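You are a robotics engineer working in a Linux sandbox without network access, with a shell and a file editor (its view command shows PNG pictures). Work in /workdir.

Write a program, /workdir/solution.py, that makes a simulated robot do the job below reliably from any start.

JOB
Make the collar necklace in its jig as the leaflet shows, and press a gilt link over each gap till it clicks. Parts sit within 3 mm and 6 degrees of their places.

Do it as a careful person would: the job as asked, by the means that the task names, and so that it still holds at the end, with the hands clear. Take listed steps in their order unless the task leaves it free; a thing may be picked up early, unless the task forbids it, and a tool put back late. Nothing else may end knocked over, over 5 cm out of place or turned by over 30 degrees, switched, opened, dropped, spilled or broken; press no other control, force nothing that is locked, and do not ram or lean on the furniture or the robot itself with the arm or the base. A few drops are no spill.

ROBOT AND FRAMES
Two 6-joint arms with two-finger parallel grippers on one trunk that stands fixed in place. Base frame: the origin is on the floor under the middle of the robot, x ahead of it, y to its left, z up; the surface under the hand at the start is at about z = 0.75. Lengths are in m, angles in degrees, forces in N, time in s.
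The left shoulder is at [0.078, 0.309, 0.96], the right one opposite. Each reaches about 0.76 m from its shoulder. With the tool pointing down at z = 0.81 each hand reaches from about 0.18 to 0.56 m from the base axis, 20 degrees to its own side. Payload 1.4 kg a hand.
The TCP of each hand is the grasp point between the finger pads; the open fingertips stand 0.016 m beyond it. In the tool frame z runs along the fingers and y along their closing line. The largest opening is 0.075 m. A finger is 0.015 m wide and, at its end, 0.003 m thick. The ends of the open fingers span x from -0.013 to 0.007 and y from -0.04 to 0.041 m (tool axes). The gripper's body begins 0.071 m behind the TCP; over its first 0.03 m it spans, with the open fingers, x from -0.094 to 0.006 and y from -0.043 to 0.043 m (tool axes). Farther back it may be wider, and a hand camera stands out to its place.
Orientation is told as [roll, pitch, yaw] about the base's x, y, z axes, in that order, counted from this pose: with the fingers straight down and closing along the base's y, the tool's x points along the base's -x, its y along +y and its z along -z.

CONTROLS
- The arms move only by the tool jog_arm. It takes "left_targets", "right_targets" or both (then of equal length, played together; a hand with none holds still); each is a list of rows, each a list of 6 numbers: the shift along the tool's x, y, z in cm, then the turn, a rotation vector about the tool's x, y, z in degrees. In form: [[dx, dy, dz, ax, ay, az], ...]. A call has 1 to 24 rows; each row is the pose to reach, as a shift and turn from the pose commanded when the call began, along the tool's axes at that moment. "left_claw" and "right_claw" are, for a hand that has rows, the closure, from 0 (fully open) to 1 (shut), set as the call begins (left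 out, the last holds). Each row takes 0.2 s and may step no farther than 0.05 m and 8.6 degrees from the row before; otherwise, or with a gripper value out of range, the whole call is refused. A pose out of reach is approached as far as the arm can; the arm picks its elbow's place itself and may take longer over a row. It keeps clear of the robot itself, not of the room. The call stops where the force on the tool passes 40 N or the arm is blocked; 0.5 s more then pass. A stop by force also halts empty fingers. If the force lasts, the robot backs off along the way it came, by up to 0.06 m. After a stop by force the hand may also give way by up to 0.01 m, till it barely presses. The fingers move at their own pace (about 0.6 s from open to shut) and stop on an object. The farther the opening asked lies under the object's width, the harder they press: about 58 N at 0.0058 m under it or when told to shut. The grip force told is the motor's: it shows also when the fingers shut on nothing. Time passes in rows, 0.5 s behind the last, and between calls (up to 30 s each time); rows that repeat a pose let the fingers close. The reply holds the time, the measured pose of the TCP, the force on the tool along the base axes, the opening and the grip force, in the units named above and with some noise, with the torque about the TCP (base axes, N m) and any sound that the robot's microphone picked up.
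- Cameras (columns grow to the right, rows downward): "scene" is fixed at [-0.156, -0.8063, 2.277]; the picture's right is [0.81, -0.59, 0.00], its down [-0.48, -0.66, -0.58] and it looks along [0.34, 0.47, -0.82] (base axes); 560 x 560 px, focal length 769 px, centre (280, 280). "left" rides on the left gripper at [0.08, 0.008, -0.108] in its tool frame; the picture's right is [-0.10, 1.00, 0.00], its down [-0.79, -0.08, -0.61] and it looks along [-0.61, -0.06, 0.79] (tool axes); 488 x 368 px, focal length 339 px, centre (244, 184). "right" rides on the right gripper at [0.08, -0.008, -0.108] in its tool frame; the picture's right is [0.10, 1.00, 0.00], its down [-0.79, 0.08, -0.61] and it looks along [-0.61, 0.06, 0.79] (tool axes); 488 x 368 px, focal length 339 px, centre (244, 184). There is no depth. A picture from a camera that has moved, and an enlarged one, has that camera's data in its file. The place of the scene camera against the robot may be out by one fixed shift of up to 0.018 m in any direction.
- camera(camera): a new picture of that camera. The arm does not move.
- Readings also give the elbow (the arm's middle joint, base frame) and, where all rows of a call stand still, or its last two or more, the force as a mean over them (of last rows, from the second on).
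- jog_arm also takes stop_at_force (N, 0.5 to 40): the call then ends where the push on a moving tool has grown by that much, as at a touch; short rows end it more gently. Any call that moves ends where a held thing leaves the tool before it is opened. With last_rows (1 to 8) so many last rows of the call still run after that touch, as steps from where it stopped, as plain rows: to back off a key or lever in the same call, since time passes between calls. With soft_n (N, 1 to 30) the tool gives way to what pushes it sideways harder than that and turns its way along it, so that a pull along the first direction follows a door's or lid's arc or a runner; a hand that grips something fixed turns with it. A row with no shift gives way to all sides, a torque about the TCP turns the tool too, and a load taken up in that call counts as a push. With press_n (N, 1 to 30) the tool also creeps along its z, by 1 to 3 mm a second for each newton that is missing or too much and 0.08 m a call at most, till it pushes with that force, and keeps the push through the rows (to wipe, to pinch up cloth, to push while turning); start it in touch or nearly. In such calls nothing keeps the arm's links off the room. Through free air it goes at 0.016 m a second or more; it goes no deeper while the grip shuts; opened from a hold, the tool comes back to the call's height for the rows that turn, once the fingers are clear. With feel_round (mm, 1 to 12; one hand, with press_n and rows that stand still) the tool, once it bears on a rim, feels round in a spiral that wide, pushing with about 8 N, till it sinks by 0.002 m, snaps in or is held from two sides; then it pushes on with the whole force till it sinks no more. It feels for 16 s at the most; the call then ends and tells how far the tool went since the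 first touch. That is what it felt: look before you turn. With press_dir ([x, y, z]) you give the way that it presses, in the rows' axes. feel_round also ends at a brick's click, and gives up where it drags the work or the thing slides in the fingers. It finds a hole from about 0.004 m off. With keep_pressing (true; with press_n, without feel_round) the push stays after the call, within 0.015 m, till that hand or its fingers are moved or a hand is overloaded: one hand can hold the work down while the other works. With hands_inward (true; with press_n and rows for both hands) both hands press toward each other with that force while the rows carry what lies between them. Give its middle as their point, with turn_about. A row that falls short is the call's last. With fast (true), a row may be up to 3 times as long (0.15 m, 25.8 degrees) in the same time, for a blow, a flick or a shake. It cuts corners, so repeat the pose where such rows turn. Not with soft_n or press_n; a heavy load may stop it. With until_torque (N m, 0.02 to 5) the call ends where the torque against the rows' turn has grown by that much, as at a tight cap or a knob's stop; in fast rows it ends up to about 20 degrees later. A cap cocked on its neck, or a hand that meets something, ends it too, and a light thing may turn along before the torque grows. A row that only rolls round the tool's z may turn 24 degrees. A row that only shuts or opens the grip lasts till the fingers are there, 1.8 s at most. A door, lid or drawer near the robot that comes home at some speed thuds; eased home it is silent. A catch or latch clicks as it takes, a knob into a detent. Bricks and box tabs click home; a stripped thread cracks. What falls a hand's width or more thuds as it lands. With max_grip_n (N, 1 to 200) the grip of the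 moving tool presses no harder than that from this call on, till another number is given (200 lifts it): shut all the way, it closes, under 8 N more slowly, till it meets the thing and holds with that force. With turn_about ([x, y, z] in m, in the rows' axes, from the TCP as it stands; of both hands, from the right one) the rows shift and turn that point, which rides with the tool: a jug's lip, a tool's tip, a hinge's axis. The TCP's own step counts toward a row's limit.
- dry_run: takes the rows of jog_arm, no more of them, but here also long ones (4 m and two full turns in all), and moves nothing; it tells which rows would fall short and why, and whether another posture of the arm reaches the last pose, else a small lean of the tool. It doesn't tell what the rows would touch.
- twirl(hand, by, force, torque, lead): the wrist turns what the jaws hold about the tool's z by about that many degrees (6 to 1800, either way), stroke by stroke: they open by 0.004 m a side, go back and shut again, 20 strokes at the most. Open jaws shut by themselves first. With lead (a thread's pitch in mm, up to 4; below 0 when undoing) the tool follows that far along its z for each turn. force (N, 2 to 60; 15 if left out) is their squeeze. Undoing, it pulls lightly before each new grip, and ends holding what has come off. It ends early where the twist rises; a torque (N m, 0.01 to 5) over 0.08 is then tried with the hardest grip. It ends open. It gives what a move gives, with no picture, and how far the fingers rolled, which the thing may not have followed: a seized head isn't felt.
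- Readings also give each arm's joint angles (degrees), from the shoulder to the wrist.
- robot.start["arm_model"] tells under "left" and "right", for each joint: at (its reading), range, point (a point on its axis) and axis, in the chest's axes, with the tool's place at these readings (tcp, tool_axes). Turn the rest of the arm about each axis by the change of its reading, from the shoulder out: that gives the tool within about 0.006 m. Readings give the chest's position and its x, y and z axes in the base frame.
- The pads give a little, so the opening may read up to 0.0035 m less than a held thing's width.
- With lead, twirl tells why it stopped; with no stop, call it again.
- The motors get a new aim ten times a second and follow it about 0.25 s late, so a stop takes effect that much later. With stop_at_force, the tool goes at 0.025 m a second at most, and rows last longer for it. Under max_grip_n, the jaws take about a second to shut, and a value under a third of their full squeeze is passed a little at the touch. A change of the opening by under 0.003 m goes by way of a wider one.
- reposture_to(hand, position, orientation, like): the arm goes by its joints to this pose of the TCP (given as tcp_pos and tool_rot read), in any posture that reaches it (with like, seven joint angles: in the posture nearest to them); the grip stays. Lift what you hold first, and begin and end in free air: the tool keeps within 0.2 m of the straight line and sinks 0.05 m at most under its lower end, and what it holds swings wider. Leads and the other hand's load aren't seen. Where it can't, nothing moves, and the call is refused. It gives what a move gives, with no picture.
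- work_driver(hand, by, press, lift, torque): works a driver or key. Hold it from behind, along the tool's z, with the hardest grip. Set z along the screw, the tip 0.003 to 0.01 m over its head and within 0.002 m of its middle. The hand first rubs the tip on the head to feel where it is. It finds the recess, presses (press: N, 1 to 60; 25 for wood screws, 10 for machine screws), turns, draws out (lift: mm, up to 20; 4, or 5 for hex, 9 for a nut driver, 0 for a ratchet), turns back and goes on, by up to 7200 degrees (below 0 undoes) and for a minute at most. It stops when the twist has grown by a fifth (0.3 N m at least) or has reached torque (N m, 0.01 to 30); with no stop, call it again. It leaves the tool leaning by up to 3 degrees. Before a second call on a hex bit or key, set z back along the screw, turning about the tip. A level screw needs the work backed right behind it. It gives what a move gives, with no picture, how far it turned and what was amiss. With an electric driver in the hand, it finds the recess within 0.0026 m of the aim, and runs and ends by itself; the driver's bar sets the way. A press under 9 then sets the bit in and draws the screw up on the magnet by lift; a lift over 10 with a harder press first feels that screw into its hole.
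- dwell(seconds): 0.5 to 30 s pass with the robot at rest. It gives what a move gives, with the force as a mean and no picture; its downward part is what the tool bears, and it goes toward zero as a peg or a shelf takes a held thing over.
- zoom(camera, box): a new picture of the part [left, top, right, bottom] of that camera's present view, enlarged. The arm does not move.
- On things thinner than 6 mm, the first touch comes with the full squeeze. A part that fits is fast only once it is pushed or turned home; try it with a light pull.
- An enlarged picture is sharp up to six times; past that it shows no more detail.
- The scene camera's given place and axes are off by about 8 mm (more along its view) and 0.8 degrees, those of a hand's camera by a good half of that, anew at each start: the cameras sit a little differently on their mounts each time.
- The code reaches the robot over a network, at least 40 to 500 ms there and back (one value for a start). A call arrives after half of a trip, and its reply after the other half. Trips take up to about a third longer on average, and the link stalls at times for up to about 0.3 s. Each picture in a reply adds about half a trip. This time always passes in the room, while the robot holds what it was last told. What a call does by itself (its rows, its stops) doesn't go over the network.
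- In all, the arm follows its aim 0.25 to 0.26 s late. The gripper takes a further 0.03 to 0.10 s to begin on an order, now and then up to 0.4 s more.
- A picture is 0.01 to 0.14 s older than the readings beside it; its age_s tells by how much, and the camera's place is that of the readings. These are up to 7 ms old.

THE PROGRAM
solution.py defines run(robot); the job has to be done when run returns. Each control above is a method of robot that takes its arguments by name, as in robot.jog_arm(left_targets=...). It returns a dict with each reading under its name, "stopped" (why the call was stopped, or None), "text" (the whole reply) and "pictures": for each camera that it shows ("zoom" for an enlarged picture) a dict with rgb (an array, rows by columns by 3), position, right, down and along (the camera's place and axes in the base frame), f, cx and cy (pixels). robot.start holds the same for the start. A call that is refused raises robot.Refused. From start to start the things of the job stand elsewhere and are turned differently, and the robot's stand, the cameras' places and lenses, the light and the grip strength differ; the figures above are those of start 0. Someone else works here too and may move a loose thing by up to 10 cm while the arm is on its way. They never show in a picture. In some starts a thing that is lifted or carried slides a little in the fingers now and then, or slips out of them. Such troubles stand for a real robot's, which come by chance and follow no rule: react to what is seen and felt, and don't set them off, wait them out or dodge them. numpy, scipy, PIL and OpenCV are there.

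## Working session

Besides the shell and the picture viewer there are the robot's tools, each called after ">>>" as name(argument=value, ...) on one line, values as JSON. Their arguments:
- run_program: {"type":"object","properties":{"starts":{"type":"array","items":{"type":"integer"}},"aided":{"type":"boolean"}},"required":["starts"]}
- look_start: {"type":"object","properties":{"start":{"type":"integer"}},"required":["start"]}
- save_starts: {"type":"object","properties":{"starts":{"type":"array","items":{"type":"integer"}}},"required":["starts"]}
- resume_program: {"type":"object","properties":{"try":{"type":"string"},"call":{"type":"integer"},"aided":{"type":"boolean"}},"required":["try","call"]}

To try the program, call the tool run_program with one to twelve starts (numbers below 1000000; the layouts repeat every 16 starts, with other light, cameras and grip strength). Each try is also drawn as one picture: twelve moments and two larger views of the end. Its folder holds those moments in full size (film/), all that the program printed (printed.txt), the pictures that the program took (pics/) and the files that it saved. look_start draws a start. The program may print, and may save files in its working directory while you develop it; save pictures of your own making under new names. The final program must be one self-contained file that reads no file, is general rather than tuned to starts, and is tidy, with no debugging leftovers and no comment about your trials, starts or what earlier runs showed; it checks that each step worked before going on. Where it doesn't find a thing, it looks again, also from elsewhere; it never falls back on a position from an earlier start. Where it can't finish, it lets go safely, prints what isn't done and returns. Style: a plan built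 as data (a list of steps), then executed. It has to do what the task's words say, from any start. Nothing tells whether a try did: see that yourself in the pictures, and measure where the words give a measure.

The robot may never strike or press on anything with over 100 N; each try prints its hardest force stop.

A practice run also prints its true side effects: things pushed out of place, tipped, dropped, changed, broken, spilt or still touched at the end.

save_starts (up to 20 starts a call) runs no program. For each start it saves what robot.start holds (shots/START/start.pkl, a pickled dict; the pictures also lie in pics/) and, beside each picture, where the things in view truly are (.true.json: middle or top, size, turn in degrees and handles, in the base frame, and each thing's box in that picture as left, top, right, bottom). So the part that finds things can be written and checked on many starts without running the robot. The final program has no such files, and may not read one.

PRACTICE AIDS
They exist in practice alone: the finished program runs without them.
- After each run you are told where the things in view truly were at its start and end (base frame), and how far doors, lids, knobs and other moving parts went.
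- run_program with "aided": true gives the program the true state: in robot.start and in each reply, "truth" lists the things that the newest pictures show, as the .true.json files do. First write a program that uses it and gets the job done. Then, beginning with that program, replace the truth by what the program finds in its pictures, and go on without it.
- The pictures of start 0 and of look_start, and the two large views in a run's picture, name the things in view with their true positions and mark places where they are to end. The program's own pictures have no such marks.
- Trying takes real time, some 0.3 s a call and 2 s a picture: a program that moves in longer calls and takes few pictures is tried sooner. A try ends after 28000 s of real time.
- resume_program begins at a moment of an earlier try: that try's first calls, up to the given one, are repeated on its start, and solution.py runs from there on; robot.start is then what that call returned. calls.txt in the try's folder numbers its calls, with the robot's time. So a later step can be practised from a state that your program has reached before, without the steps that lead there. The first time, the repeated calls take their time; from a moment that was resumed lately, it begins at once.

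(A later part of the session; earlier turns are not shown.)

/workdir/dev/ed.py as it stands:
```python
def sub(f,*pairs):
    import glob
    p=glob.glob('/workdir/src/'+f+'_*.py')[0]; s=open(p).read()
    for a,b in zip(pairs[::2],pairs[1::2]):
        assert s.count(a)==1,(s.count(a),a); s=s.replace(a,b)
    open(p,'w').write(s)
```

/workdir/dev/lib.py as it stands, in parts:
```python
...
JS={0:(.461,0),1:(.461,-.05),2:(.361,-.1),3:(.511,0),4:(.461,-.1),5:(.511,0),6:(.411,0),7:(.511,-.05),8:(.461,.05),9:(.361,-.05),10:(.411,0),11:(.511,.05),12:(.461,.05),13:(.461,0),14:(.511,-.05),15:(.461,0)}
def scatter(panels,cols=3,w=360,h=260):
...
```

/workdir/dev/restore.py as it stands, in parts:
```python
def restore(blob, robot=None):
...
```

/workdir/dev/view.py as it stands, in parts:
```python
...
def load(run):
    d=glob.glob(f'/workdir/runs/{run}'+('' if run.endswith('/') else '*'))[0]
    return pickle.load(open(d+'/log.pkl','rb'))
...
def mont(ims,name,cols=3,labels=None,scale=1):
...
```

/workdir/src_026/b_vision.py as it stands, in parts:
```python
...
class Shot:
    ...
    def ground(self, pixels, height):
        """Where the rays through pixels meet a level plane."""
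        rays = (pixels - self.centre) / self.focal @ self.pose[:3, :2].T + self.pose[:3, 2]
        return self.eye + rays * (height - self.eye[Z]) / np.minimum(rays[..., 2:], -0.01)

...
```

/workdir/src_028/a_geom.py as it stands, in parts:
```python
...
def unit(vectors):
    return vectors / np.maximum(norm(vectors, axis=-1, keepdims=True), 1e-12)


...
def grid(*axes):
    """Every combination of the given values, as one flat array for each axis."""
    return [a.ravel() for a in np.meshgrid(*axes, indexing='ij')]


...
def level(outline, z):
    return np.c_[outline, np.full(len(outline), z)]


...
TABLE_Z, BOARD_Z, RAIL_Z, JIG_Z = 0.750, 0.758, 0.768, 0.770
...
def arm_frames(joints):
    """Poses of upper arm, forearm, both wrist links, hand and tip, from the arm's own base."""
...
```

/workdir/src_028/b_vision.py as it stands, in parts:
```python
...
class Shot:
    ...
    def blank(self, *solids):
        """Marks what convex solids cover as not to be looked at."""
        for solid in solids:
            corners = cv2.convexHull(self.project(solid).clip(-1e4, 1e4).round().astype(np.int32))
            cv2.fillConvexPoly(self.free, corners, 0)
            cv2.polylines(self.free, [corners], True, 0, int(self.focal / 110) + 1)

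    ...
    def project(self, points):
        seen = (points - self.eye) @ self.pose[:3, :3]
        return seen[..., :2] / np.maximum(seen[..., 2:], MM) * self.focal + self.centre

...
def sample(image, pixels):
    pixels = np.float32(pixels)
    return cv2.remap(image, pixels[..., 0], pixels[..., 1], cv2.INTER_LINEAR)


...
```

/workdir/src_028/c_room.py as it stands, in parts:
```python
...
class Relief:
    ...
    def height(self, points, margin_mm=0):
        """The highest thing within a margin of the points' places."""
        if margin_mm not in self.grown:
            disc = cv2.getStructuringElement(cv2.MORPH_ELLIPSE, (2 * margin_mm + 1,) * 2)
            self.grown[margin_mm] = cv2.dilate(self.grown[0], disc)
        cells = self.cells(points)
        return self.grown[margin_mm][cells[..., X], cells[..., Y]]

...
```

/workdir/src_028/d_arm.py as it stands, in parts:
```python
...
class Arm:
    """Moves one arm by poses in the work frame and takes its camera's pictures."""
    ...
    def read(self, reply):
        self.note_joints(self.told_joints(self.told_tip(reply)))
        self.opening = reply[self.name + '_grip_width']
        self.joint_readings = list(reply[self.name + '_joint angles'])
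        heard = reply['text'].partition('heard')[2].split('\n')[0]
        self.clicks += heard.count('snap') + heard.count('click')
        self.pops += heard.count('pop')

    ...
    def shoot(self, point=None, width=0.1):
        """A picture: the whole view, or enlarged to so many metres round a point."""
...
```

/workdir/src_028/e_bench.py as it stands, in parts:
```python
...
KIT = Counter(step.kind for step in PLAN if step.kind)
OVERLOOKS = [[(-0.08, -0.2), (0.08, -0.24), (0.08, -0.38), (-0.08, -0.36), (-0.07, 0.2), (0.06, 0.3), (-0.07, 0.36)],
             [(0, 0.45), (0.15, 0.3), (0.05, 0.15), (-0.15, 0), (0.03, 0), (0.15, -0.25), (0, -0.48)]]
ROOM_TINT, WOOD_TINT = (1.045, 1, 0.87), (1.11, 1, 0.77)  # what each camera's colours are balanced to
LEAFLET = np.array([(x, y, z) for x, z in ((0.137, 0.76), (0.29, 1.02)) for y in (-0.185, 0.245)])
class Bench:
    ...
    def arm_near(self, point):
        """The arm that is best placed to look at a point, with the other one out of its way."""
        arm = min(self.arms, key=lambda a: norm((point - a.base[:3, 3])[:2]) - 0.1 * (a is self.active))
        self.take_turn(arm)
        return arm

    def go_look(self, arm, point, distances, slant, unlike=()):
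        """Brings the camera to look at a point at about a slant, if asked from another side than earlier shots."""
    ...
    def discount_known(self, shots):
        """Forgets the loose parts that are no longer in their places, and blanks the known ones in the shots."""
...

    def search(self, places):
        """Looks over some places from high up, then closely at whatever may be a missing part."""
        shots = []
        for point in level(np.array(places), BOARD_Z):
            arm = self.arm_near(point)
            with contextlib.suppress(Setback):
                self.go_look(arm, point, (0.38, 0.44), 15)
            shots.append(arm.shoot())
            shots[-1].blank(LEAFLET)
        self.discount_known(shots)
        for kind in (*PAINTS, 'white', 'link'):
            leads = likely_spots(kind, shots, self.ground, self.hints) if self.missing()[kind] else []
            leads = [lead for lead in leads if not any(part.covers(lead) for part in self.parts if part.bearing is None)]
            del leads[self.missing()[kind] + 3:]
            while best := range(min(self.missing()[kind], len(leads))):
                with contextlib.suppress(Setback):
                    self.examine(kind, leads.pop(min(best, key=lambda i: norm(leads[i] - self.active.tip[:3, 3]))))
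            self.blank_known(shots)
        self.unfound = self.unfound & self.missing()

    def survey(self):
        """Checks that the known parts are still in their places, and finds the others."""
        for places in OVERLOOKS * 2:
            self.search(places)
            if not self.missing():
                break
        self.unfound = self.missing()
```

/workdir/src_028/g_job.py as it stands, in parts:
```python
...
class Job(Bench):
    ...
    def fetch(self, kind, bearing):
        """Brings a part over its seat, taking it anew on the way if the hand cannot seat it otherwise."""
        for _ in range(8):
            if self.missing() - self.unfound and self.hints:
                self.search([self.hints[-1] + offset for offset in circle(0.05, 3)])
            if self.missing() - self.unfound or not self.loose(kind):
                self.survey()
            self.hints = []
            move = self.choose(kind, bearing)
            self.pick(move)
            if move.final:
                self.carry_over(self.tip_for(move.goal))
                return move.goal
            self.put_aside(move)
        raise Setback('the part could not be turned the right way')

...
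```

```bash
cd /workdir && cat src/a_geom.py && cat src/z_dev.py && cat dev/lib.py
```

```text
"""Makes the collar necklace in its jig: nine plaques into their pockets, nine links over the gaps.

All work is planned in the work frame: the base frame's height, but with its origin under the jig's
middle and the big pocket toward -x. Each arm learns where it stands in that frame from pictures of
the jig. Poses are 4 x 4 matrices, lengths are metres and angles are radians.
"""
import contextlib
import copy
import itertools
from collections import Counter, namedtuple

import cv2
import numpy as np
from numpy.linalg import inv, norm
from scipy.optimize import least_squares
from scipy.spatial.transform import Rotation

MM, DEG = 0.001, np.pi / 180
X, Y, Z = 0, 1, 2
UP = np.array([0.0, 0.0, 1.0])

# ---------------------------------------------------------------------------------------- the plan

Step = namedtuple('Step', 'action kind bearing', defaults=(None, None))

# The leaflet's order. Bearings are degrees round the jig's middle; the big pocket is at 180.
PLAN = [
    Step('calibrate'),
    Step('survey'),
    Step('lay', 'white', 180),
    Step('lay', 'red', 140), Step('lay', 'red', -140),
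    Step('lay', 'green', 100), Step('lay', 'green', -100),
    Step('lay', 'blue', 60), Step('lay', 'blue', -60),
    Step('lay', 'yellow', 20), Step('lay', 'yellow', -20),
    Step('inspect'),
    Step('survey'),
    *(Step('join', 'link', gap) for gap in (160, 120, 80, 40, 0, -40, -80, -120, -160)),
    Step('secure'),
    Step('withdraw'),
]


class Setback(Exception):
    """An action did not turn out as meant; the step may be tried again."""


# ---------------------------------------------------------------------------------------- geometry

def turn(axis, angle):
    """Pose, or array of poses, turned about a coordinate axis."""
    angle = np.asarray(angle, float)
    pose = np.zeros(angle.shape + (4, 4)) + np.eye(4)
    i, j = (axis + 1) % 3, (axis + 2) % 3
    pose[..., i, i] = pose[..., j, j] = np.cos(angle)
    pose[..., j, i], pose[..., i, j] = np.sin(angle), -np.sin(angle)
    return pose


def shift(x=0.0, y=0.0, z=0.0):
    """Pose, or array of poses, shifted along the coordinate axes."""
    offset = np.stack(np.broadcast_arrays(x, y, z), -1)
    pose = np.zeros(offset.shape[:-1] + (4, 4)) + np.eye(4)
    pose[..., :3, 3] = offset
    return pose


def carried(pose, points):
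    """Points given in a pose's own frame, in the outer frame."""
    return points @ pose[..., :3, :3].swapaxes(-1, -2) + pose[..., None, :3, 3]


def nudged(pose, motion):
    """The pose shifted by motion[:3] and turned about its own origin by the vector motion[3:]."""
    result = shift(*(pose[:3, 3] + motion[:3]))
    result[:3, :3] = Rotation.from_rotvec(motion[3:6]).as_matrix() @ pose[:3, :3]
    return result


def yawed(pose, angle):
    """The pose turned about the vertical through its own origin."""
    return nudged(pose, np.r_[0, 0, 0, angle * UP])


def motion_between(start, end):
    """The motion, or array of motions, with which nudged() takes start to end."""
    spin = Rotation.from_matrix(end[..., :3, :3] @ start[..., :3, :3].swapaxes(-1, -2)).as_rotvec()
    return np.concatenate([end[..., :3, 3] - start[..., :3, 3], spin], -1)


def unit(vectors):
    return vectors / np.maximum(norm(vectors, axis=-1, keepdims=True), 1e-12)


def ramp(value, zero, one):
    return np.clip((value - zero) / (one - zero), 0, 1)


def grid(*axes):
    """Every combination of the given values, as one flat array for each axis."""
    return [a.ravel() for a in np.meshgrid(*axes, indexing='ij')]


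def spread(along_mm, about_deg):
    """Standard deviations of a pose, from millimetres and degrees."""
    return np.r_[np.full(3, MM) * along_mm, np.full(3, DEG) * about_deg]


def mirrored(half_mm):
    half = np.array(half_mm) * MM
    return np.r_[half, half[::-1] * [-1, 1]]


def rectangle(x0, x1, y0, y1):
    return np.array([[x0, y0], [x1, y0], [x1, y1], [x0, y1]])


def circle(radius, count=12):
    angle = np.arange(count) * 2 * np.pi / count
    return radius * np.c_[np.cos(angle), np.sin(angle)]


def widened(outline, margin):
    """A convex, anticlockwise outline with all its edges moved outward."""
    normal = unit(np.roll(outline, -1, 0) - outline)[:, ::-1] * [1, -1]
    before = np.roll(normal, 1, 0)
    return outline + margin * (normal + before) / (1 + (normal * before).sum(1))[:, None]


def level(outline, z):
    return np.c_[outline, np.full(len(outline), z)]


def along_edges(corners, pitch):
    """Points spread over the edges of a closed polygon, and the edge's direction at each."""
    edges = np.roll(corners, -1, 0) - corners
    ends = np.cumsum(norm(edges, axis=1))
    run = np.arange(pitch / 2, ends[-1], pitch)
    index = np.searchsorted(ends, run)
    direction = unit(edges)[index]
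    return (corners + edges)[index] - direction * (ends[index] - run)[:, None], direction


# ----------------------------------------------------------------------------------------- the kit

TABLE_Z, BOARD_Z, RAIL_Z, JIG_Z = 0.750, 0.758, 0.768, 0.770
JIG_RADIUS, RING_RADIUS = 0.126, 0.0617
RIM_HEIGHT = 3 * MM
RIM_SLOPE = np.array([(0.38, 0), (0.38, 1.6), (1.4, 2.6)]) * MM  # a rim's inner side: out from the plaque, and up
RIM_BACK = np.array([(3.35, 0), (3.35, 1.6), (3.35, 2.6)]) * MM
PLAQUE_HEIGHT = 10.8 * MM
HOLE_ACROSS, HOLE_OUT = 16.25 * MM, 13.2 * MM
LINK_SIZE, PEG_LENGTH, PEG_SPAN = np.array([28.8, 12, 9]) * MM, 8 * MM, 21.2 * MM
SLOT_XS, SLOT_YS = (-0.03, 0.03, 0.09), (-0.325, -0.155)
SMALL_OUTLINE = mirrored([(18.8, 0), (29.7, 30), (25.8, 33.95)])
BIG_OUTLINE = mirrored([(18.8, 0), (29.7, 30), (26.85, 46.85), (13.8, 56.85)])

# solids: convex point sets; top: corners of the sharp-edged top face, if there is one.
Shape = namedtuple('Shape', 'solids top size')


def plaque_shape(outline):
    """A plaque about its middle: y points away from the jig's middle, z out of the painted face."""
    size = np.r_[np.ptp(outline, axis=0), PLAQUE_HEIGHT]
    top = level(outline - [0, size[Y] / 2], PLAQUE_HEIGHT / 2)
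    return Shape([np.r_[top, top * [1, 1, -1]]], top, size)


def link_shape():
    """A link about the middle of its bar: x runs along the bar, the pegs point to -z."""
    rounding = np.array([2.8, 2.7, 1.9]) * MM
    ways = unit(np.array(grid(*[(-1, -0.5, -0.01, 0.01, 0.5, 1)] * 3)).T)
    bar = np.sign(ways) * (LINK_SIZE / 2 - rounding) + ways * rounding
    peg = np.vstack([level(circle(radius * MM), -LINK_SIZE[Z] / 2 - part * PEG_LENGTH)
                     for radius, part in ((1.6, 0), (1.9, 0.6), (0.7, 0.975))])
    return Shape([bar, peg + [PEG_SPAN / 2, 0, 0], peg - [PEG_SPAN / 2, 0, 0]], None, LINK_SIZE)


PAINTS = ('red', 'green', 'blue', 'yellow')
SHAPES = dict.fromkeys(PAINTS, plaque_shape(SMALL_OUTLINE))
SHAPES.update(white=plaque_shape(BIG_OUTLINE), link=link_shape())
POCKETS = {step.bearing: step.kind for step in PLAN if step.action == 'lay'}


def seat_of(kind, bearing):
    """Where a part belongs."""
    if kind == 'link':
        radius = (RING_RADIUS + HOLE_OUT) * np.cos(20 * DEG) + HOLE_ACROSS * np.sin(20 * DEG)
        height = PLAQUE_HEIGHT + LINK_SIZE[Z] / 2
    else:
        radius, height = RING_RADIUS + SHAPES[kind].size[Y] / 2, PLAQUE_HEIGHT / 2
    return turn(Z, (bearing - 90) * DEG) @ shift(0, radius, JIG_Z + height)


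def toe_in(kind):
    """How a part is held in its seat: a plaque leans on its inner edge, so that the pocket's taper guides it."""
    toe = shift(0, -SHAPES[kind].size[Y] / 2, -PLAQUE_HEIGHT / 2)
    return np.eye(4) if kind == 'link' else toe @ turn(X, 6 * DEG) @ inv(toe)


def pocket_outline(bearing):
    kind = POCKETS[bearing]
    return carried(seat_of(kind, bearing), SHAPES[kind].top)[:, :2]


def rim_sections():
    """Cross sections of the pockets' rims over the jig's floor, and the rim's direction at each."""
    sections, directions = [], []
    for bearing in POCKETS:
        outline = level(pocket_outline(bearing), 0)
        for index, (a, b) in enumerate(zip(outline, np.roll(outline, -1, 0))):
            if index == len(outline) - 2 or norm(b - a) < 0.01:
                continue
            out = np.cross(unit(b - a), [0, 0, 1])
            back = RIM_BACK if index else RIM_SLOPE * [-1, 1] - [2 * a @ out, 0]  # neighbours' rims lie back to back
            for part in np.linspace(0.15, 0.85, int(norm(b - a) / 0.005)):
                sections.append([a + (b - a) * part + out * across + [0, 0, up] for across, up in np.r_[RIM_SLOPE, back]])
                directions.append(unit(b - a))
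    return np.array(sections), np.array(directions)


RIMS, RIM_DIRECTIONS = rim_sections()
JIG = shift(z=JIG_Z)


# --------------------------------------------------------------------------------------- the robot

UPPER_ARM, FOREARM, FOREARM_BEND, WRIST_LINK, SHOULDER_OUT = 0.264, 0.25224, 13.76 * DEG, 0.07395, 0.02
TIP_FROM_TCP = shift(z=0.016)  # poses of the hand are those of the point between the fingers' ends
TIP_FROM_WRIST = shift(0.044, 0, 0.1823)
JOINT_LOW = np.array([-135, -60, 27, -82, -80, -114]) * DEG
JOINT_HIGH = np.array([135, 112, 165, 82, 80, 114]) * DEG
INWARD_SWING = 64 * DEG  # how far the robot lets an arm cross in front of its trunk
BEAM_MIDDLE, BEAM_SIZE = np.array([0, 0, 0.823]), np.array([0.296, 0.86, 0.045])  # it carries the shoulders
BEAM_FRONT, BEAM_TOP = 0.163, 0.86  # of its cover
BEAM_COVER = np.array(grid(np.linspace(0, BEAM_FRONT, 17), np.linspace(-0.43, 0.43, 87), (0.8, BEAM_TOP))).T
WIDEST = 0.075

# Sections of a finger in mm: height over its end, back edge, front edge, thickness.
FINGER = np.array([(0, -5.5, 6, 2.2), (25, -30.5, 6, 7.2), (48, -55, 6, 15.5), (65, -96, 6, 22),
                   (87, -96, 6, 24)]) * MM


def arm_frames(joints):
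    """Poses of upper arm, forearm, both wrist links, hand and tip, from the arm's own base."""
    q = np.moveaxis(joints, -1, 0)
    upper = turn(Z, q[0]) @ shift(SHOULDER_OUT) @ turn(Y, q[1])
    fore = upper @ shift(z=UPPER_ARM) @ turn(Y, q[2])
    pitch = fore @ shift(-FOREARM * np.sin(FOREARM_BEND), 0, FOREARM * np.cos(FOREARM_BEND)) @ turn(Y, q[3])
    wrist = pitch @ shift(z=WRIST_LINK) @ turn(X, q[4])
    hand = wrist @ turn(Z, q[5])
    return upper, fore, pitch, wrist, hand, hand @ TIP_FROM_WRIST


def arm_joints(tip, least_elbow=FOREARM_BEND):
    """The joint angles for poses of the tip; beyond the arm's reach, those that stretch it toward them."""
    x, y, z = np.moveaxis((tip @ inv(TIP_FROM_WRIST))[..., :3, 3], -1, 0)
    swing = np.arctan2(y, x)
    local = turn(Z, -swing) @ tip
    pitch = np.arctan2(local[..., 0, 2], local[..., 2, 2]) % (2 * np.pi)
    side = -np.arcsin(local[..., 1, 2].clip(-1, 1))
    rest = turn(X, -side) @ turn(Y, -pitch) @ local
    out, up = np.hypot(x, y) - SHOULDER_OUT - WRIST_LINK * np.sin(pitch), z - WRIST_LINK * np.cos(pitch)
    cosine = ((out ** 2 + up ** 2 - UPPER_ARM ** 2 - FOREARM ** 2) / (2 * UPPER_ARM * FOREARM)).clip(-1, 1)
    bend = np.maximum(np.arccos(cosine), least_elbow - FOREARM_BEND)
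    lift = np.arctan2(out, up) - np.arctan2(FOREARM * np.sin(bend), UPPER_ARM + FOREARM * np.cos(bend))
    elbow = bend + FOREARM_BEND
    roll = np.arctan2(rest[..., 1, 0], rest[..., 0, 0])
    return np.stack([swing, lift, elbow, pitch - lift - elbow, side, roll], -1)


def gravity_torques(joints):
    """Roughly what the arm's own weight puts on each joint but the first, in N m."""
    frames = arm_frames(joints)[:5]
    masses = ((1.47, (0, 0, 0.13)), (1.0, (-0.03, 0, 0.12)), (0.47, (0, 0, 0.06)), (0.4, (0, 0, 0)),
              (0.9, (0.009, 0, 0.071)))
    centres = [(mass, (frame @ shift(*centre))[..., :3, 3]) for frame, (mass, centre) in zip(frames, masses)]
    torques = []
    for index, (frame, axis) in enumerate(zip(frames, (Y, Y, Y, X, Z))):
        moment = sum(mass * (centre - frame[..., :3, 3]) for mass, centre in centres[index:])
        torques.append((np.cross(moment, [0, 0, -9.81]) * frame[..., :3, axis]).sum(-1))
    return np.stack(torques, -1)


def finger_solids(opening, pieces=len(FINGER) - 1):
    """Convex pieces of both fingers, from their ends up."""
    return [np.array([(x, side * (opening / 2 + 0.2 * MM + y), -up) for up, back, front, thick in FINGER[i:i + 2]
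                      for x in (back, front) for y in (0, thick)])
            for side in (-1, 1) for i in range(pieces)]


# ===== DEV LOGGING
import pickle, time, traceback
np.set_printoptions(linewidth=200, suppress=True, precision=1)
LOG = dict(calls=[], shots=[], notes=[], fits=[], states=[])
def mm(v): return np.r_[v[:3] / MM, v[3:] / DEG]
import re
JS={0:(.461,0),1:(.461,-.05),2:(.361,-.1),3:(.511,0),4:(.461,-.1),5:(.511,0),6:(.411,0),7:(.511,-.05),8:(.461,.05),9:(.361,-.05),10:(.411,0),11:(.511,.05),12:(.461,.05),13:(.461,0),14:(.511,-.05)}
G = {}; CAP = 1700
def jigpos():
    b = G['job']; J = np.r_[-(b.left.errors.base[:2] + b.right.errors.base[:2]) / 2, 0]
    return ((J - [.011, 0, 0]) / .05).round() * .05 + [.011, 0, 0]
def versus(kind, fit):
    T = fit.pose; P = (T @ shift(z=-.004 * (kind == 'link')))[:3, 3]
    s = f"share {fit.share:.2f}/{fit.in_sight} at {(T[:3, 3] / MM).round(1)} tilt {np.arccos(T[2, 2].clip(-1, 1)) / DEG:.0f}"
    tr = [t for t in G['spy'].truth or [] if ('link' if kind == 'link' else 'plaque') in t['name']]
    if tr:
        t = min(tr, key=lambda t: norm(t['centre'] - jigpos() - P)); m = 180 if kind == 'link' else 360
        s += f" err {((P + jigpos() - t['centre']) / MM).round(1)} yaw {(np.arctan2(T[1, 0], T[0, 0]) / DEG - t['yaw'] + 20 * T[2, 2] * (kind == 'link') + m / 2) % m - m / 2:.1f} truetilt {t['tilt']}"
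    return s
def describe(m):
    g = GRASPS[m.part.kind]; a, b = m.part.pose @ g.tip[m.grasp], m.goal @ g.tip[m.grasp]
    return f"from {(m.part.place / MM).round()} up {m.part.pose[2, 2]:.2f} cost {m.cost:.1f} {m.arm.name} g{m.grasp} w{g.width[m.grasp] / MM:.0f}+{m.spare / MM:.0f} p{np.arcsin(a[2, 0]) / DEG:.0f}>{np.arcsin(b[2, 0]) / DEG:.0f} " + (f'SKEW{m.skew / DEG:.0f} ' if m.skew else '') + ('final' if m.final else f"via {(m.goal[:3, 3] / MM).round()} up {m.goal[2, 2]:.2f}")
def snapshot(job):
    return dict(arms=[{k: (tuple(v) if k == 'errors' else v) for k, v in vars(a).items() if k != 'robot'} for a in job.arms],
                parts=[dict(vars(p)) for p in job.parts], active=job.active and job.active.name,
                rest={k: v for k, v in vars(job).items() if k not in ('arms', 'left', 'right', 'parts', 'active', 'ground', 'held', 'robot', 'troubles', 'last_move')})
def note(*a):
    if isinstance(a[0], Job):
        G['job'] = a[0]; LOG['states'].append((len(LOG['calls']), tuple(a[1]), pickle.dumps(snapshot(a[0]))))
        a = ('STEP', *a[1], 'cpu', round(time.process_time()))
    if isinstance(a[0], dict):
        odd = [l for l in a[0]['text'].split('\n') if not re.match('clock|left_|right_|chest|truth|\\w+ joints allow|stopped|stops so far', l)]
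        if not odd and not a[0]['stopped']: return
        a = ('REPLY', a[0]['stopped'], odd, a[0][a[1].name + '_wrist_force'])
    LOG['notes'].append(f"[{len(LOG['calls'])}/{len(LOG['shots'])}] " + ' '.join(str(x) for x in a))
class Spy:
    def __init__(s, robot):
        s.robot = robot; s.start = robot.start; s.Refused = robot.Refused; LOG['start'] = robot.start; s.truth = robot.start.get('truth'); G['spy'] = s
    def __getattr__(s, name):
        def call(**k):
            assert len(LOG['calls']) < CAP
            r = getattr(s.robot, name)(**k)
            if r.get('truth'): s.truth = r['truth']
            LOG['calls'].append((name, k, {a: b for a, b in r.items() if a != 'pictures'})); s.last = r
            return r
        return call
_shot_init = Shot.__init__
def _init(s, picture, posture, tip, mount, opening, balance):
    _shot_init(s, picture, posture, tip, mount, opening, balance); s.index = len(LOG['shots'])
    p = dict(picture); p['rgb'] = cv2.imencode('.png', picture['rgb'])[1]
    LOG['shots'].append((p, tip, mount, opening, balance, len(LOG['calls'])))
Shot.__init__ = _init
_refine = refine
def refine(guess, doubt, shots, find_edges, reaches_mm):
    f = _refine(guess, doubt, shots, find_edges, reaches_mm)
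    import sys
    fr = sys._getframe(1); kind = fr.f_locals.get('kind') if fr.f_code.co_name == 'fit_part' else None
    who = (fr.f_back if kind else fr).f_code.co_name
    LOG['fits'].append(dict(who=who, kind=kind, shots=[s.index for s in shots], cams=[s.pose for s in shots], guess=guess, pose=f.pose, matched=f.matched, n=f.in_sight))
    return f
def dump():
    pickle.dump(LOG, open('log.pkl', 'wb')); open('notes.txt', 'w').write(re.sub(' +', ' ', '\n'.join(LOG['notes'])) + '\n')
def run(robot):
    try: main(Spy(robot))
    except Exception: note(traceback.format_exc()); print(traceback.format_exc()[-400:])
    finally: dump()
import glob,pickle,sys,time
exec(''.join(open(f).read() for f in sorted(glob.glob('/workdir/src/[a-y]_*.py'))))
from view import load,pics,mont
np.set_printoptions(linewidth=200,suppress=True,precision=2)
def toolpose(e,h):
    T=shift(*e[h+'_tcp_pos']); T[:3,:3]=Rotation.from_euler('xyz',e[h+'_tool_rot'],degrees=True).as_matrix()@np.diag([-1,1,-1]); return T@TIP_FROM_TCP
def campose(p):
    T=shift(*p['position']); T[:3,:3]=Rotation.from_matrix(np.array([p['right'],p['down'],p['along']]).T).as_matrix(); return T
def dots(im,u,col,k=1):
    for p in u: cv2.circle(im,(int(round((p[0]+.5)*k*4-2)),int(round((p[1]+.5)*k*4-2))),3,col,-1,cv2.LINE_AA,2)
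def img(shot): return np.ascontiguousarray(shot.rgb.clip(0,255).astype(np.uint8))
def mm(v): return np.r_[v[:3]/MM,v[3:]/DEG]
def getshot(L,i):
    p,tip,mount,op,bal,n=L['shots'][i]; p=dict(p); p['rgb']=cv2.imdecode(p['rgb'],1); s=Shot(p,None,tip,mount,op,bal); s.index=i; s.ncall=n; return s
def overlay(s,kind,pose,im=None,col=(0,255,255)):
    im=img(s) if im is None else im
    dots(im,s.project(outline_probes(s,SHAPES[kind],pose)[0]) if kind else s.project(carried(pose,RIMS.mean(1))),col); return im
def crop(im,c,r):
    c=np.clip(c,0,[im.shape[1],im.shape[0]]).astype(int); return cv2.copyMakeBorder(im,r,r,r,r,0)[c[1]:c[1]+2*r,c[0]:c[0]+2*r]
def note(*a): pass
def versus(*a): return ''
JS={0:(.461,0),1:(.461,-.05),2:(.361,-.1),3:(.511,0),4:(.461,-.1),5:(.511,0),6:(.411,0),7:(.511,-.05),8:(.461,.05),9:(.361,-.05),10:(.411,0),11:(.511,.05),12:(.461,.05),13:(.461,0),14:(.511,-.05),15:(.461,0)}
def scatter(panels,cols=3,w=360,h=260):
    ims=[];lab=[]
    C=[(220,0,0),(0,150,0),(0,0,230),(200,130,0),(150,0,180),(0,160,170),(90,90,90),(255,100,160)]
    for title,sets in panels:
        A=np.vstack(sets); lo,hi=np.percentile(A,.2,0),np.percentile(A,99.8,0); im=np.full((h,w,3),255,np.uint8)
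        f=lambda p:((p-lo)/(hi-lo+1e-9)*[w-20,-(h-20)]+[10,h-10])
        o=f(np.zeros(2)).astype(int); cv2.line(im,(0,o[1]),(w,o[1]),(170,170,170)); cv2.line(im,(o[0],0),(o[0],h),(170,170,170))
        for s,c in zip(sets,C*9):
            for p in f(s).astype(int): cv2.circle(im,tuple(map(int,p)),1,c,-1)
        cv2.rectangle(im,(0,0),(w-1,h-1),(0,0,0)); cv2.putText(im,f'{title} x {lo[0]:.2f}..{hi[0]:.2f} y {lo[1]:.2f}..{hi[1]:.2f}',(5,h-4),0,.42,(0,0,0),1,cv2.LINE_AA); ims.append(im); lab.append('')
    mont(ims,'a',cols,lab,1)
exec(open('/workdir/dev/restore.py').read())
```

```bash
cd /workdir && cat dev/restore.py dev/ed.py && grep -n "STEP survey" -A22 runs/028_start51/notes.txt | cut -c1-210 | head -80
```

```text
def restore(blob, robot=None):
    s = pickle.loads(blob); job = Job.__new__(Job); arms = []
    for d in s['arms']:
        a = Arm.__new__(Arm); a.robot_place = None; a.pops = 0; a.__dict__.update(d); a.errors = Errors(*a.errors); a.robot = robot; arms.append(a)
    init = Arm.__init__; Arm.__init__ = lambda *a: None; Job.__init__(job, robot or type('R',(),{'Refused':KeyError})); Arm.__init__ = init
    job.left, job.right = job.arms = tuple(arms); job.parts = []
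    for d in s['parts']:
        p = Part(d['kind'], d['pose']); p.__dict__.update(d); job.parts.append(p)
    job.active = {a.name: a for a in arms}.get(s['active'])
    job.ground = Relief.of_bench(arms[1].base @ inv(arms[1].told_base) if arms[1].robot_place is None else arms[1].robot_place)
    job.__dict__.update({k: v for k, v in s['rest'].items() if k != 'penalties'})
    return job
def sub(f,*pairs):
    import glob
    p=glob.glob('/workdir/src/'+f+'_*.py')[0]; s=open(p).read()
    for a,b in zip(pairs[::2],pairs[1::2]):
        assert s.count(a)==1,(s.count(a),a); s=s.replace(a,b)
    open(p,'w').write(s)
5:[70/30] STEP survey None None cpu 15
6-[85/37] spots red [[39, -125, 376], [37, 72, 296], [8, -93, 192]]
7-[89/39] examine red [-126. 376. 768.] share 0.92/349 at [-128.9 381.9 762.6] tilt 10 err [-0.9 0.9 1.6] yaw 0.4 truetilt 11
8-[93/41] examine red [ 72. 296. 768.] share 0.99/312 at [ 77.7 292.4 764. ] tilt 0 err [0.7 0.4 1. ] yaw 0.0 truetilt 0
9-[93/41] spots green [[38, 102, 212], [34, -33, 302]]
10-[97/43] examine green [102. 212. 768.] share 0.96/328 at [101.9 203.2 763.6] tilt 0 err [0.9 0.2 0.6] yaw -0.3 truetilt 0
11-[101/45] examine green [-34. 302. 768.] share 0.99/317 at [-35. 300.9 763.5] tilt 0 err [-0. 0.9 0.5] yaw 0.5 truetilt 0
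12-[101/45] spots blue [[31, -99, 286], [30, 20, 210], [15, 184, -449], [8, 210, -271]]
13-[105/47] examine blue [-100. 286. 768.] share 0.99/343 at [-105.9 282.5 763.6] tilt 0 err [0.1 0.5 0.6] yaw 0.1 truetilt 0
14-[109/49] examine blue [ 20. 210. 768.] share 0.98/316 at [ 24.7 211. 763.3] tilt 0 err [0.7 1. 0.3] yaw -0.1 truetilt 0
15-[109/49] spots yellow [[34, -91, 194], [33, -177, 216], [16, 6, -177], [15, -121, -317], [14, 178, -207], [14, 94, -179], [13, -79, -163], [9, 38, -337]]
16-[113/51] examine yellow [-92. 194. 768.] share 0.99/292 at [-95.2 191.8 762.7] tilt 0 err [-1.2 -0.2 -0.3] yaw 0.0 truetilt 0
17-[117/53] examine yellow [-178. 216. 768.] share 0.93/330 at [-181.7 214.3 762.2] tilt 22 err [-1.7 0.3 0.2] yaw -0.1 truetilt 22
18-[117/53] spots white [[26, -45, -383], [19, 148, -265], [19, 60, -391], [18, 84, -397]]
19-[122/55] examine white [ -46. -384. 768.] share 1.00/368 at [ -45.1 -390.7 761.6] tilt 9 err [-0.1 -0.7 1.6] yaw 0.0 truetilt 9
20-[122/55] spots link [[43, -121, -317], [36, -79, -163], [34, 90, -177], [31, 4, -181], [27, 176, -209], [24, -25, -247], [21, 36, -331], [14, 168, -331]]
21-[126/57] examine link [-122. -318. 768.] share 0.96/124 at [-122. -317.7 771.7] tilt 0 err [-2. -0.7 1.7] yaw 0.1 truetilt 0
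22-[130/59] examine link [ -26. -248. 768.] share 0.95/129 at [ -19.8 -247. 772.1] tilt 10 err [-0.5 -1.1 0.1] yaw -1.2 truetilt 12
23-[134/61] examine link [ 36. -332. 768.] share 0.88/123 at [ 38.8 -338.6 771.4] tilt 0 err [ 58.8 -92.6 -0.6] yaw 65.2 truetilt 12
24-[138/63] examine link [ 4. -182. 768.] share 1.00/127 at [ 8.2 -180.5 763.7] tilt 180 err [ 0.2 -0.5 1.7] yaw -0.6 truetilt 180
25-[142/65] examine link [ 90. -178. 768.] share 0.98/121 at [ 90.7 -180.3 773.5] tilt 0 err [ 0.7 -0.3 1.5] yaw 0.1 truetilt 0
26-[146/67] examine link [ 176. -210. 768.] share 0.88/137 at [ 183.4 -214.1 764.3] tilt 0 err [ 1.4 -0.1 2.3] yaw 0.1 truetilt 0
27-[150/69] examine link [ 168. -332. 768.] share 0.98/135 at [ 183.7 -338.1 763.7] tilt 0 err [ 2.7 -0.1 1.7] yaw -0.4 truetilt 0
--
212:[532/168] STEP survey None None cpu 127
213-[547/175] spots link [[28, 82, -45], [26, 56, 36], [16, 82, 54]]
214-[551/177] examine link [ 82. -46. 768.] share 0.76/66 at [ 67.5 -48.3 777.8] tilt 21 err [-21.5 132.7 6.1] yaw 49.0 truetilt 0
215-[555/179] examine link [ 56. 36. 768.] share 0.78/57 at [ 63.8 41.8 775.7] tilt 24 err [-27.3 223.1 4.1] yaw -52.0 truetilt 0
216-[559/181] examine link [ 82. 54. 768.] share 0.89/31 at [ 71.3 47.6 772.1] tilt 22 err [-18.9 229.1 0.4] yaw -49.7 truetilt 0
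217-[574/188] spots link [[41, 60, -25], [27, 58, 32], [13, 82, 52]]
218-[578/190] examine link [ 60. -26. 768.] share 0.64/17 at [ 63.3 -18. 772.9] tilt 90 err [-22.9 160.6 4.9] yaw -40.1 truetilt 0
219-[582/192] examine link [ 63. -18. 773.] share 0.88/29 at [ 61.1 -19.8 772.7] tilt 90 err [-25.1 158.8 4.7] yaw -40.0 truetilt 0
220-[586/194] examine link [ 58. 32. 768.] share 0.61/60 at [ 61.2 28.7 778.5] tilt 15 err [-28. 209.4 6.6] yaw 18.3 truetilt 0
221-[592/196] examine link [ 61. 29. 778.] share 0.77/52 at [ 60.6 30.6 775.4] tilt 21 err [-30.8 210.5 3.7] yaw 20.4 truetilt 0
222-[596/198] examine link [ 82. 52. 768.] share 0.68/80 at [ 69.2 48.9 777.3] tilt 23 err [-19.8 227.7 5.7] yaw -52.5 truetilt 0
223-[600/200] examine link [ 69. 49. 777.] share 0.66/61 at [ 61.5 29.2 778.4] tilt 10 err [-28. 209.6 6.5] yaw 19.3 truetilt 0
224-[615/207] spots link [[28, 82, -45], [26, 56, 34], [16, 82, 54]]
225-[619/209] examine link [ 82. -46. 768.] share 0.64/80 at [ 68. -48.9 777. ] tilt 15 err [-21.3 131.9 5.1] yaw 49.3 truetilt 0
226-[624/211] examine link [ 68. -49. 777.] share 0.80/54 at [ 60.2 -29.3 774.4] tilt 68 err [-26.3 149.5 4.9] yaw -31.4 truetilt 0
227-[628/213] examine link [ 56. 34. 768.] share 0.84/48 at [ 64.1 42.1 775.1] tilt 25 err [-27. 223.4 3.5] yaw -52.2 truetilt 0
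228-[632/215] examine link [ 82. 54. 768.] share 0.89/36 at [ 70.9 47.7 773.7] tilt 12 err [-19.2 228.5 1.8] yaw -50.1 truetilt 0
229-[647/222] spots link [[42, 58, -27], [27, 58, 32]]
230-[651/224] examine link [ 58. -28. 768.] share 0.37/144 at [ 52.2 -38.9 795.4] tilt 85 err [-40.9 143.7 27.1] yaw -86.4 truetilt 0
231-[655/226] examine link [ 58. 32. 768.] share 0.43/128 at [ 53.8 19.9 784.5] tilt 14 err [-35.5 200.6 12.6] yaw 23.5 truetilt 0
232-[655/226] STEP join link 160 cpu 170
233-[655/226] MOVE link 160 from [ -81. -164. 770.] up 1.00 cost 0.5 right g516 w29+14 p-25>-25 final
234-[658/227] hover [ 1.5 0.5 0.3 0. -0. -0.1] share 0.97/70 at [ -79.6 -163.6 770.3] tilt 0 err [ 0.4 -0.6 0.3] yaw -0.0 truetilt 0
```

```bash
cd /workdir && cat > dev/t90.py <<'E'
exec(open('/workdir/dev/lib.py').read())
import json,os
A={'link':[],'plaque':[]}
for d in glob.glob('/workdir/shots/*'):
    n=int(os.path.basename(d)); f=glob.glob(d+'/pics/*scene*.true.json')
    if not f: continue
    T=json.load(open(f[0])); T=T if isinstance(T,list) else T.get('things',T)
    for t in T:
        for k in A:
            if k in t['name']:
                c=np.array(t.get('centre',t.get('middle')))[:2]-JS[n%16]; A[k].append(c[::-1])
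for k in A: A[k]=np.array(A[k]); print(k,len(A[k]),A[k].min(0),A[k].max(0))
scatter([('y,x',[A['link'],A['plaque']])],1,900,450)
E
cd dev && python3 t90.py
```

```text
link 546 [-0.46 -0.2 ] [0.03 0.19]
plaque 664 [-0.39 -0.18] [0.39 0.13]
```

View /workdir/pics/a.png

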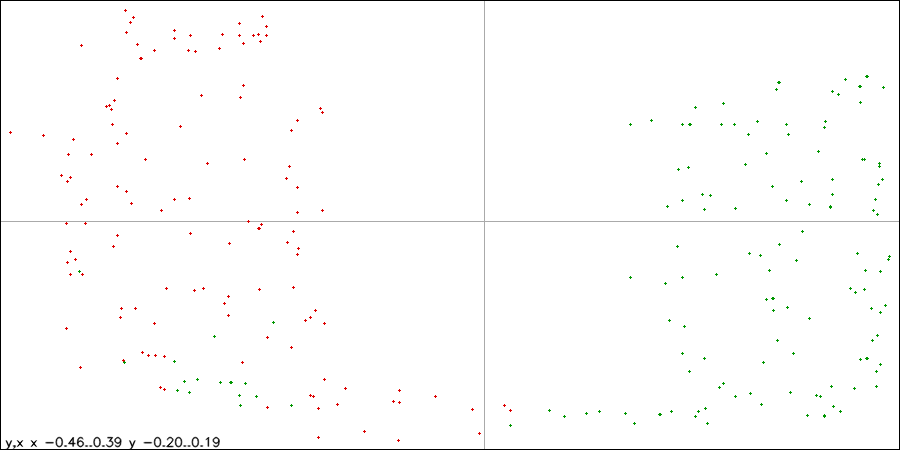

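```bash
cd /workdir/dev && cat > e1.py <<'E'
from ed import sub
sub('e',
'''OVERLOOKS = [[(-0.08, -0.2), (0.08, -0.24), (0.08, -0.38), (-0.08, -0.36), (-0.07, 0.2), (0.06, 0.3), (-0.07, 0.36)],
             [(0, 0.45), (0.15, 0.3), (0.05, 0.15), (-0.15, 0), (0.03, 0), (0.15, -0.25), (0, -0.48)]]
''',
'''SEARCH_AREAS = (lattice(-0.2, 0.19, -0.46, 0.42), lattice(0.23, -0.21, 0.46, -0.54))  # each in the order of search
''',
'''    def search(self, places):
        """Looks over some places from high up, then closely at whatever may be a missing part."""
        shots = []
        for point in level(np.array(places), BOARD_Z):
            arm = self.arm_near(point)
            with contextlib.suppress(Setback):
                self.go_look(arm, point, (0.38, 0.44), 15)
            shots.append(arm.shoot())
            shots[-1].blank(LEAFLET)
        self.discount_known(shots)
''',
'''    def overviews(self, places):
        """Pictures from high up, until each of the places has been in plain view or has been looked for twice."""
        places, shots = level(places, BOARD_Z), []
        chances = np.where(self.ground.height(places, 4) > JIG_Z + 0.01, 0, 2)
        while chances.any():
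            unseen = places[chances > 0]
            near = (chances > 0) & (abs(places - unseen[0]).max(1) < 0.2)
            point = places[near].mean(0)
            arm = self.arm_near(point)
            with contextlib.suppress(Setback):
                self.go_look(arm, point, (0.38, 0.44), 15)
            shot = arm.shoot()
            shot.blank(LEAFLET)
            shots.append(shot)
            surroundings = shot.project(places[:, None] + level(circle(0.015, 6), 0)).clip(-1e4, 1e4)
            chances = np.where(sample(shot.free, surroundings).min(1) > 0.99, 0, chances - near)
        return shots

    def search(self, places):
        """Looks over some places, then closely at whatever may be a missing part."""
        shots = self.overviews(places)
        self.discount_known(shots)
''',
'for places in OVERLOOKS * 2:','for places in SEARCH_AREAS * 2:')
sub('a','''def circle(radius, count=12):''','''def lattice(x0, x1, y0, y1):
    """Points some 4 cm apart all over a rectangle, row by row from y0 to y1."""
    y, x = grid(*(np.linspace(a, b, int(abs(b - a) / 0.04) + 1) for a, b in ((y0, y1), (x0, x1))))
    return np.c_[x, y]


def circle(radius, count=12):''')
sub('g','self.search([self.hints[-1] + offset for offset in circle(0.05, 3)])','self.search(self.hints[-1] + lattice(-0.1, 0.1, -0.1, 0.1))')
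E
python3 e1.py && cat > t91.py <<'E'
exec(open('/workdir/dev/lib.py').read())
import os
ims=[];lab=[]
for run_ in sys.argv[1:]:
    L=load(run_.replace('_','_start')+'/')
    for ai in range(3):
        job=restore(L['states'][1][2])
        def travel(s,goal,relief,opening=None,load=None): s.aim=s.joints=goal; s.opening=0
        Arm.travel=travel
        class R:
            def camera(s,camera):
                a=getattr(job,camera); p=dict(a.whole_view); T=a.told_base@arm_frames(a.joints)[-1]@a.told_mount
                p.update(position=T[:3,3],right=T[:3,0],down=T[:3,1],along=T[:3,2]); return {'pictures':{'x':p}}
        job.left.robot=job.right.robot=R()
        area=[*SEARCH_AREAS,np.array([-.17,-.1])+lattice(-.1,.1,-.1,.1)][ai]
        t=time.time(); shots=job.overviews(area); t=time.time()-t
        xs,ys=np.arange(.3,-.3,-.004),np.arange(.6,-.6,-.004)
        P=level(np.array(grid(xs,ys)).T,BOARD_Z).reshape(len(xs),len(ys),3)
        v=sum(sample(s.free,s.project(P).clip(-1e4,1e4)) for s in shots)
        im=cv2.applyColorMap(np.uint8(v.clip(0,4)*60),cv2.COLORMAP_VIRIDIS)[...,::-1].copy()
        for p in area: cv2.circle(im,(int((.6-p[1])/.004),int((.3-p[0])/.004)),1,(255,0,0),-1)
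        ims.append(im); lab.append(f'{run_} n={len(shots)} {t:.0f}s')
mont(ims,'a',3,lab,1)
E
python3 t91.py 028_51 028_66 028_57 028_13
```

```text
(no output)
```

View /workdir/pics/a.png

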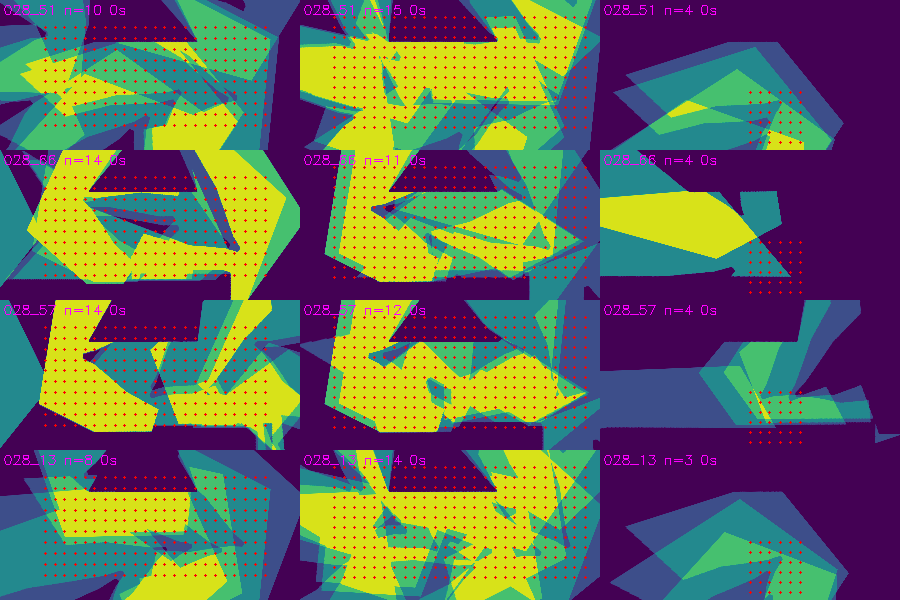

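```bash
cd /workdir/dev && cat > e2.py <<'E'
from ed import sub
sub('e',
'''            unseen = places[chances > 0]
            near = (chances > 0) & (abs(places - unseen[0]).max(1) < 0.2)
            point = places[near].mean(0)
            arm = self.arm_near(point)
            with contextlib.suppress(Setback):
                self.go_look(arm, point, (0.38, 0.44), 15)
''',
'''            due = chances == chances.max()
            width, distances = (0.21, (0.38, 0.44)) if chances.max() == 2 else (0.13, (0.27, 0.33, 0.4))
            near = due & (abs(places - places[due][0]).max(1) < width)
            point = places[near].mean(0)
            arm = self.arm_near(point)
            with contextlib.suppress(Setback):
                self.go_look(arm, point, distances, 15)
''',
'''            chances = np.where(sample(shot.free, surroundings).min(1) > 0.99, 0, chances - near)
''','''            plain = (sample(shot.free, surroundings).min(1) > 0.99) & (unit(shot.eye - places)[:, Z] > 0.6)
            chances = np.where(plain, 0, chances - near)
''')
E
python3 e2.py && python3 t91.py 028_51 028_66 028_57 028_13
```

```text
(no output)
```

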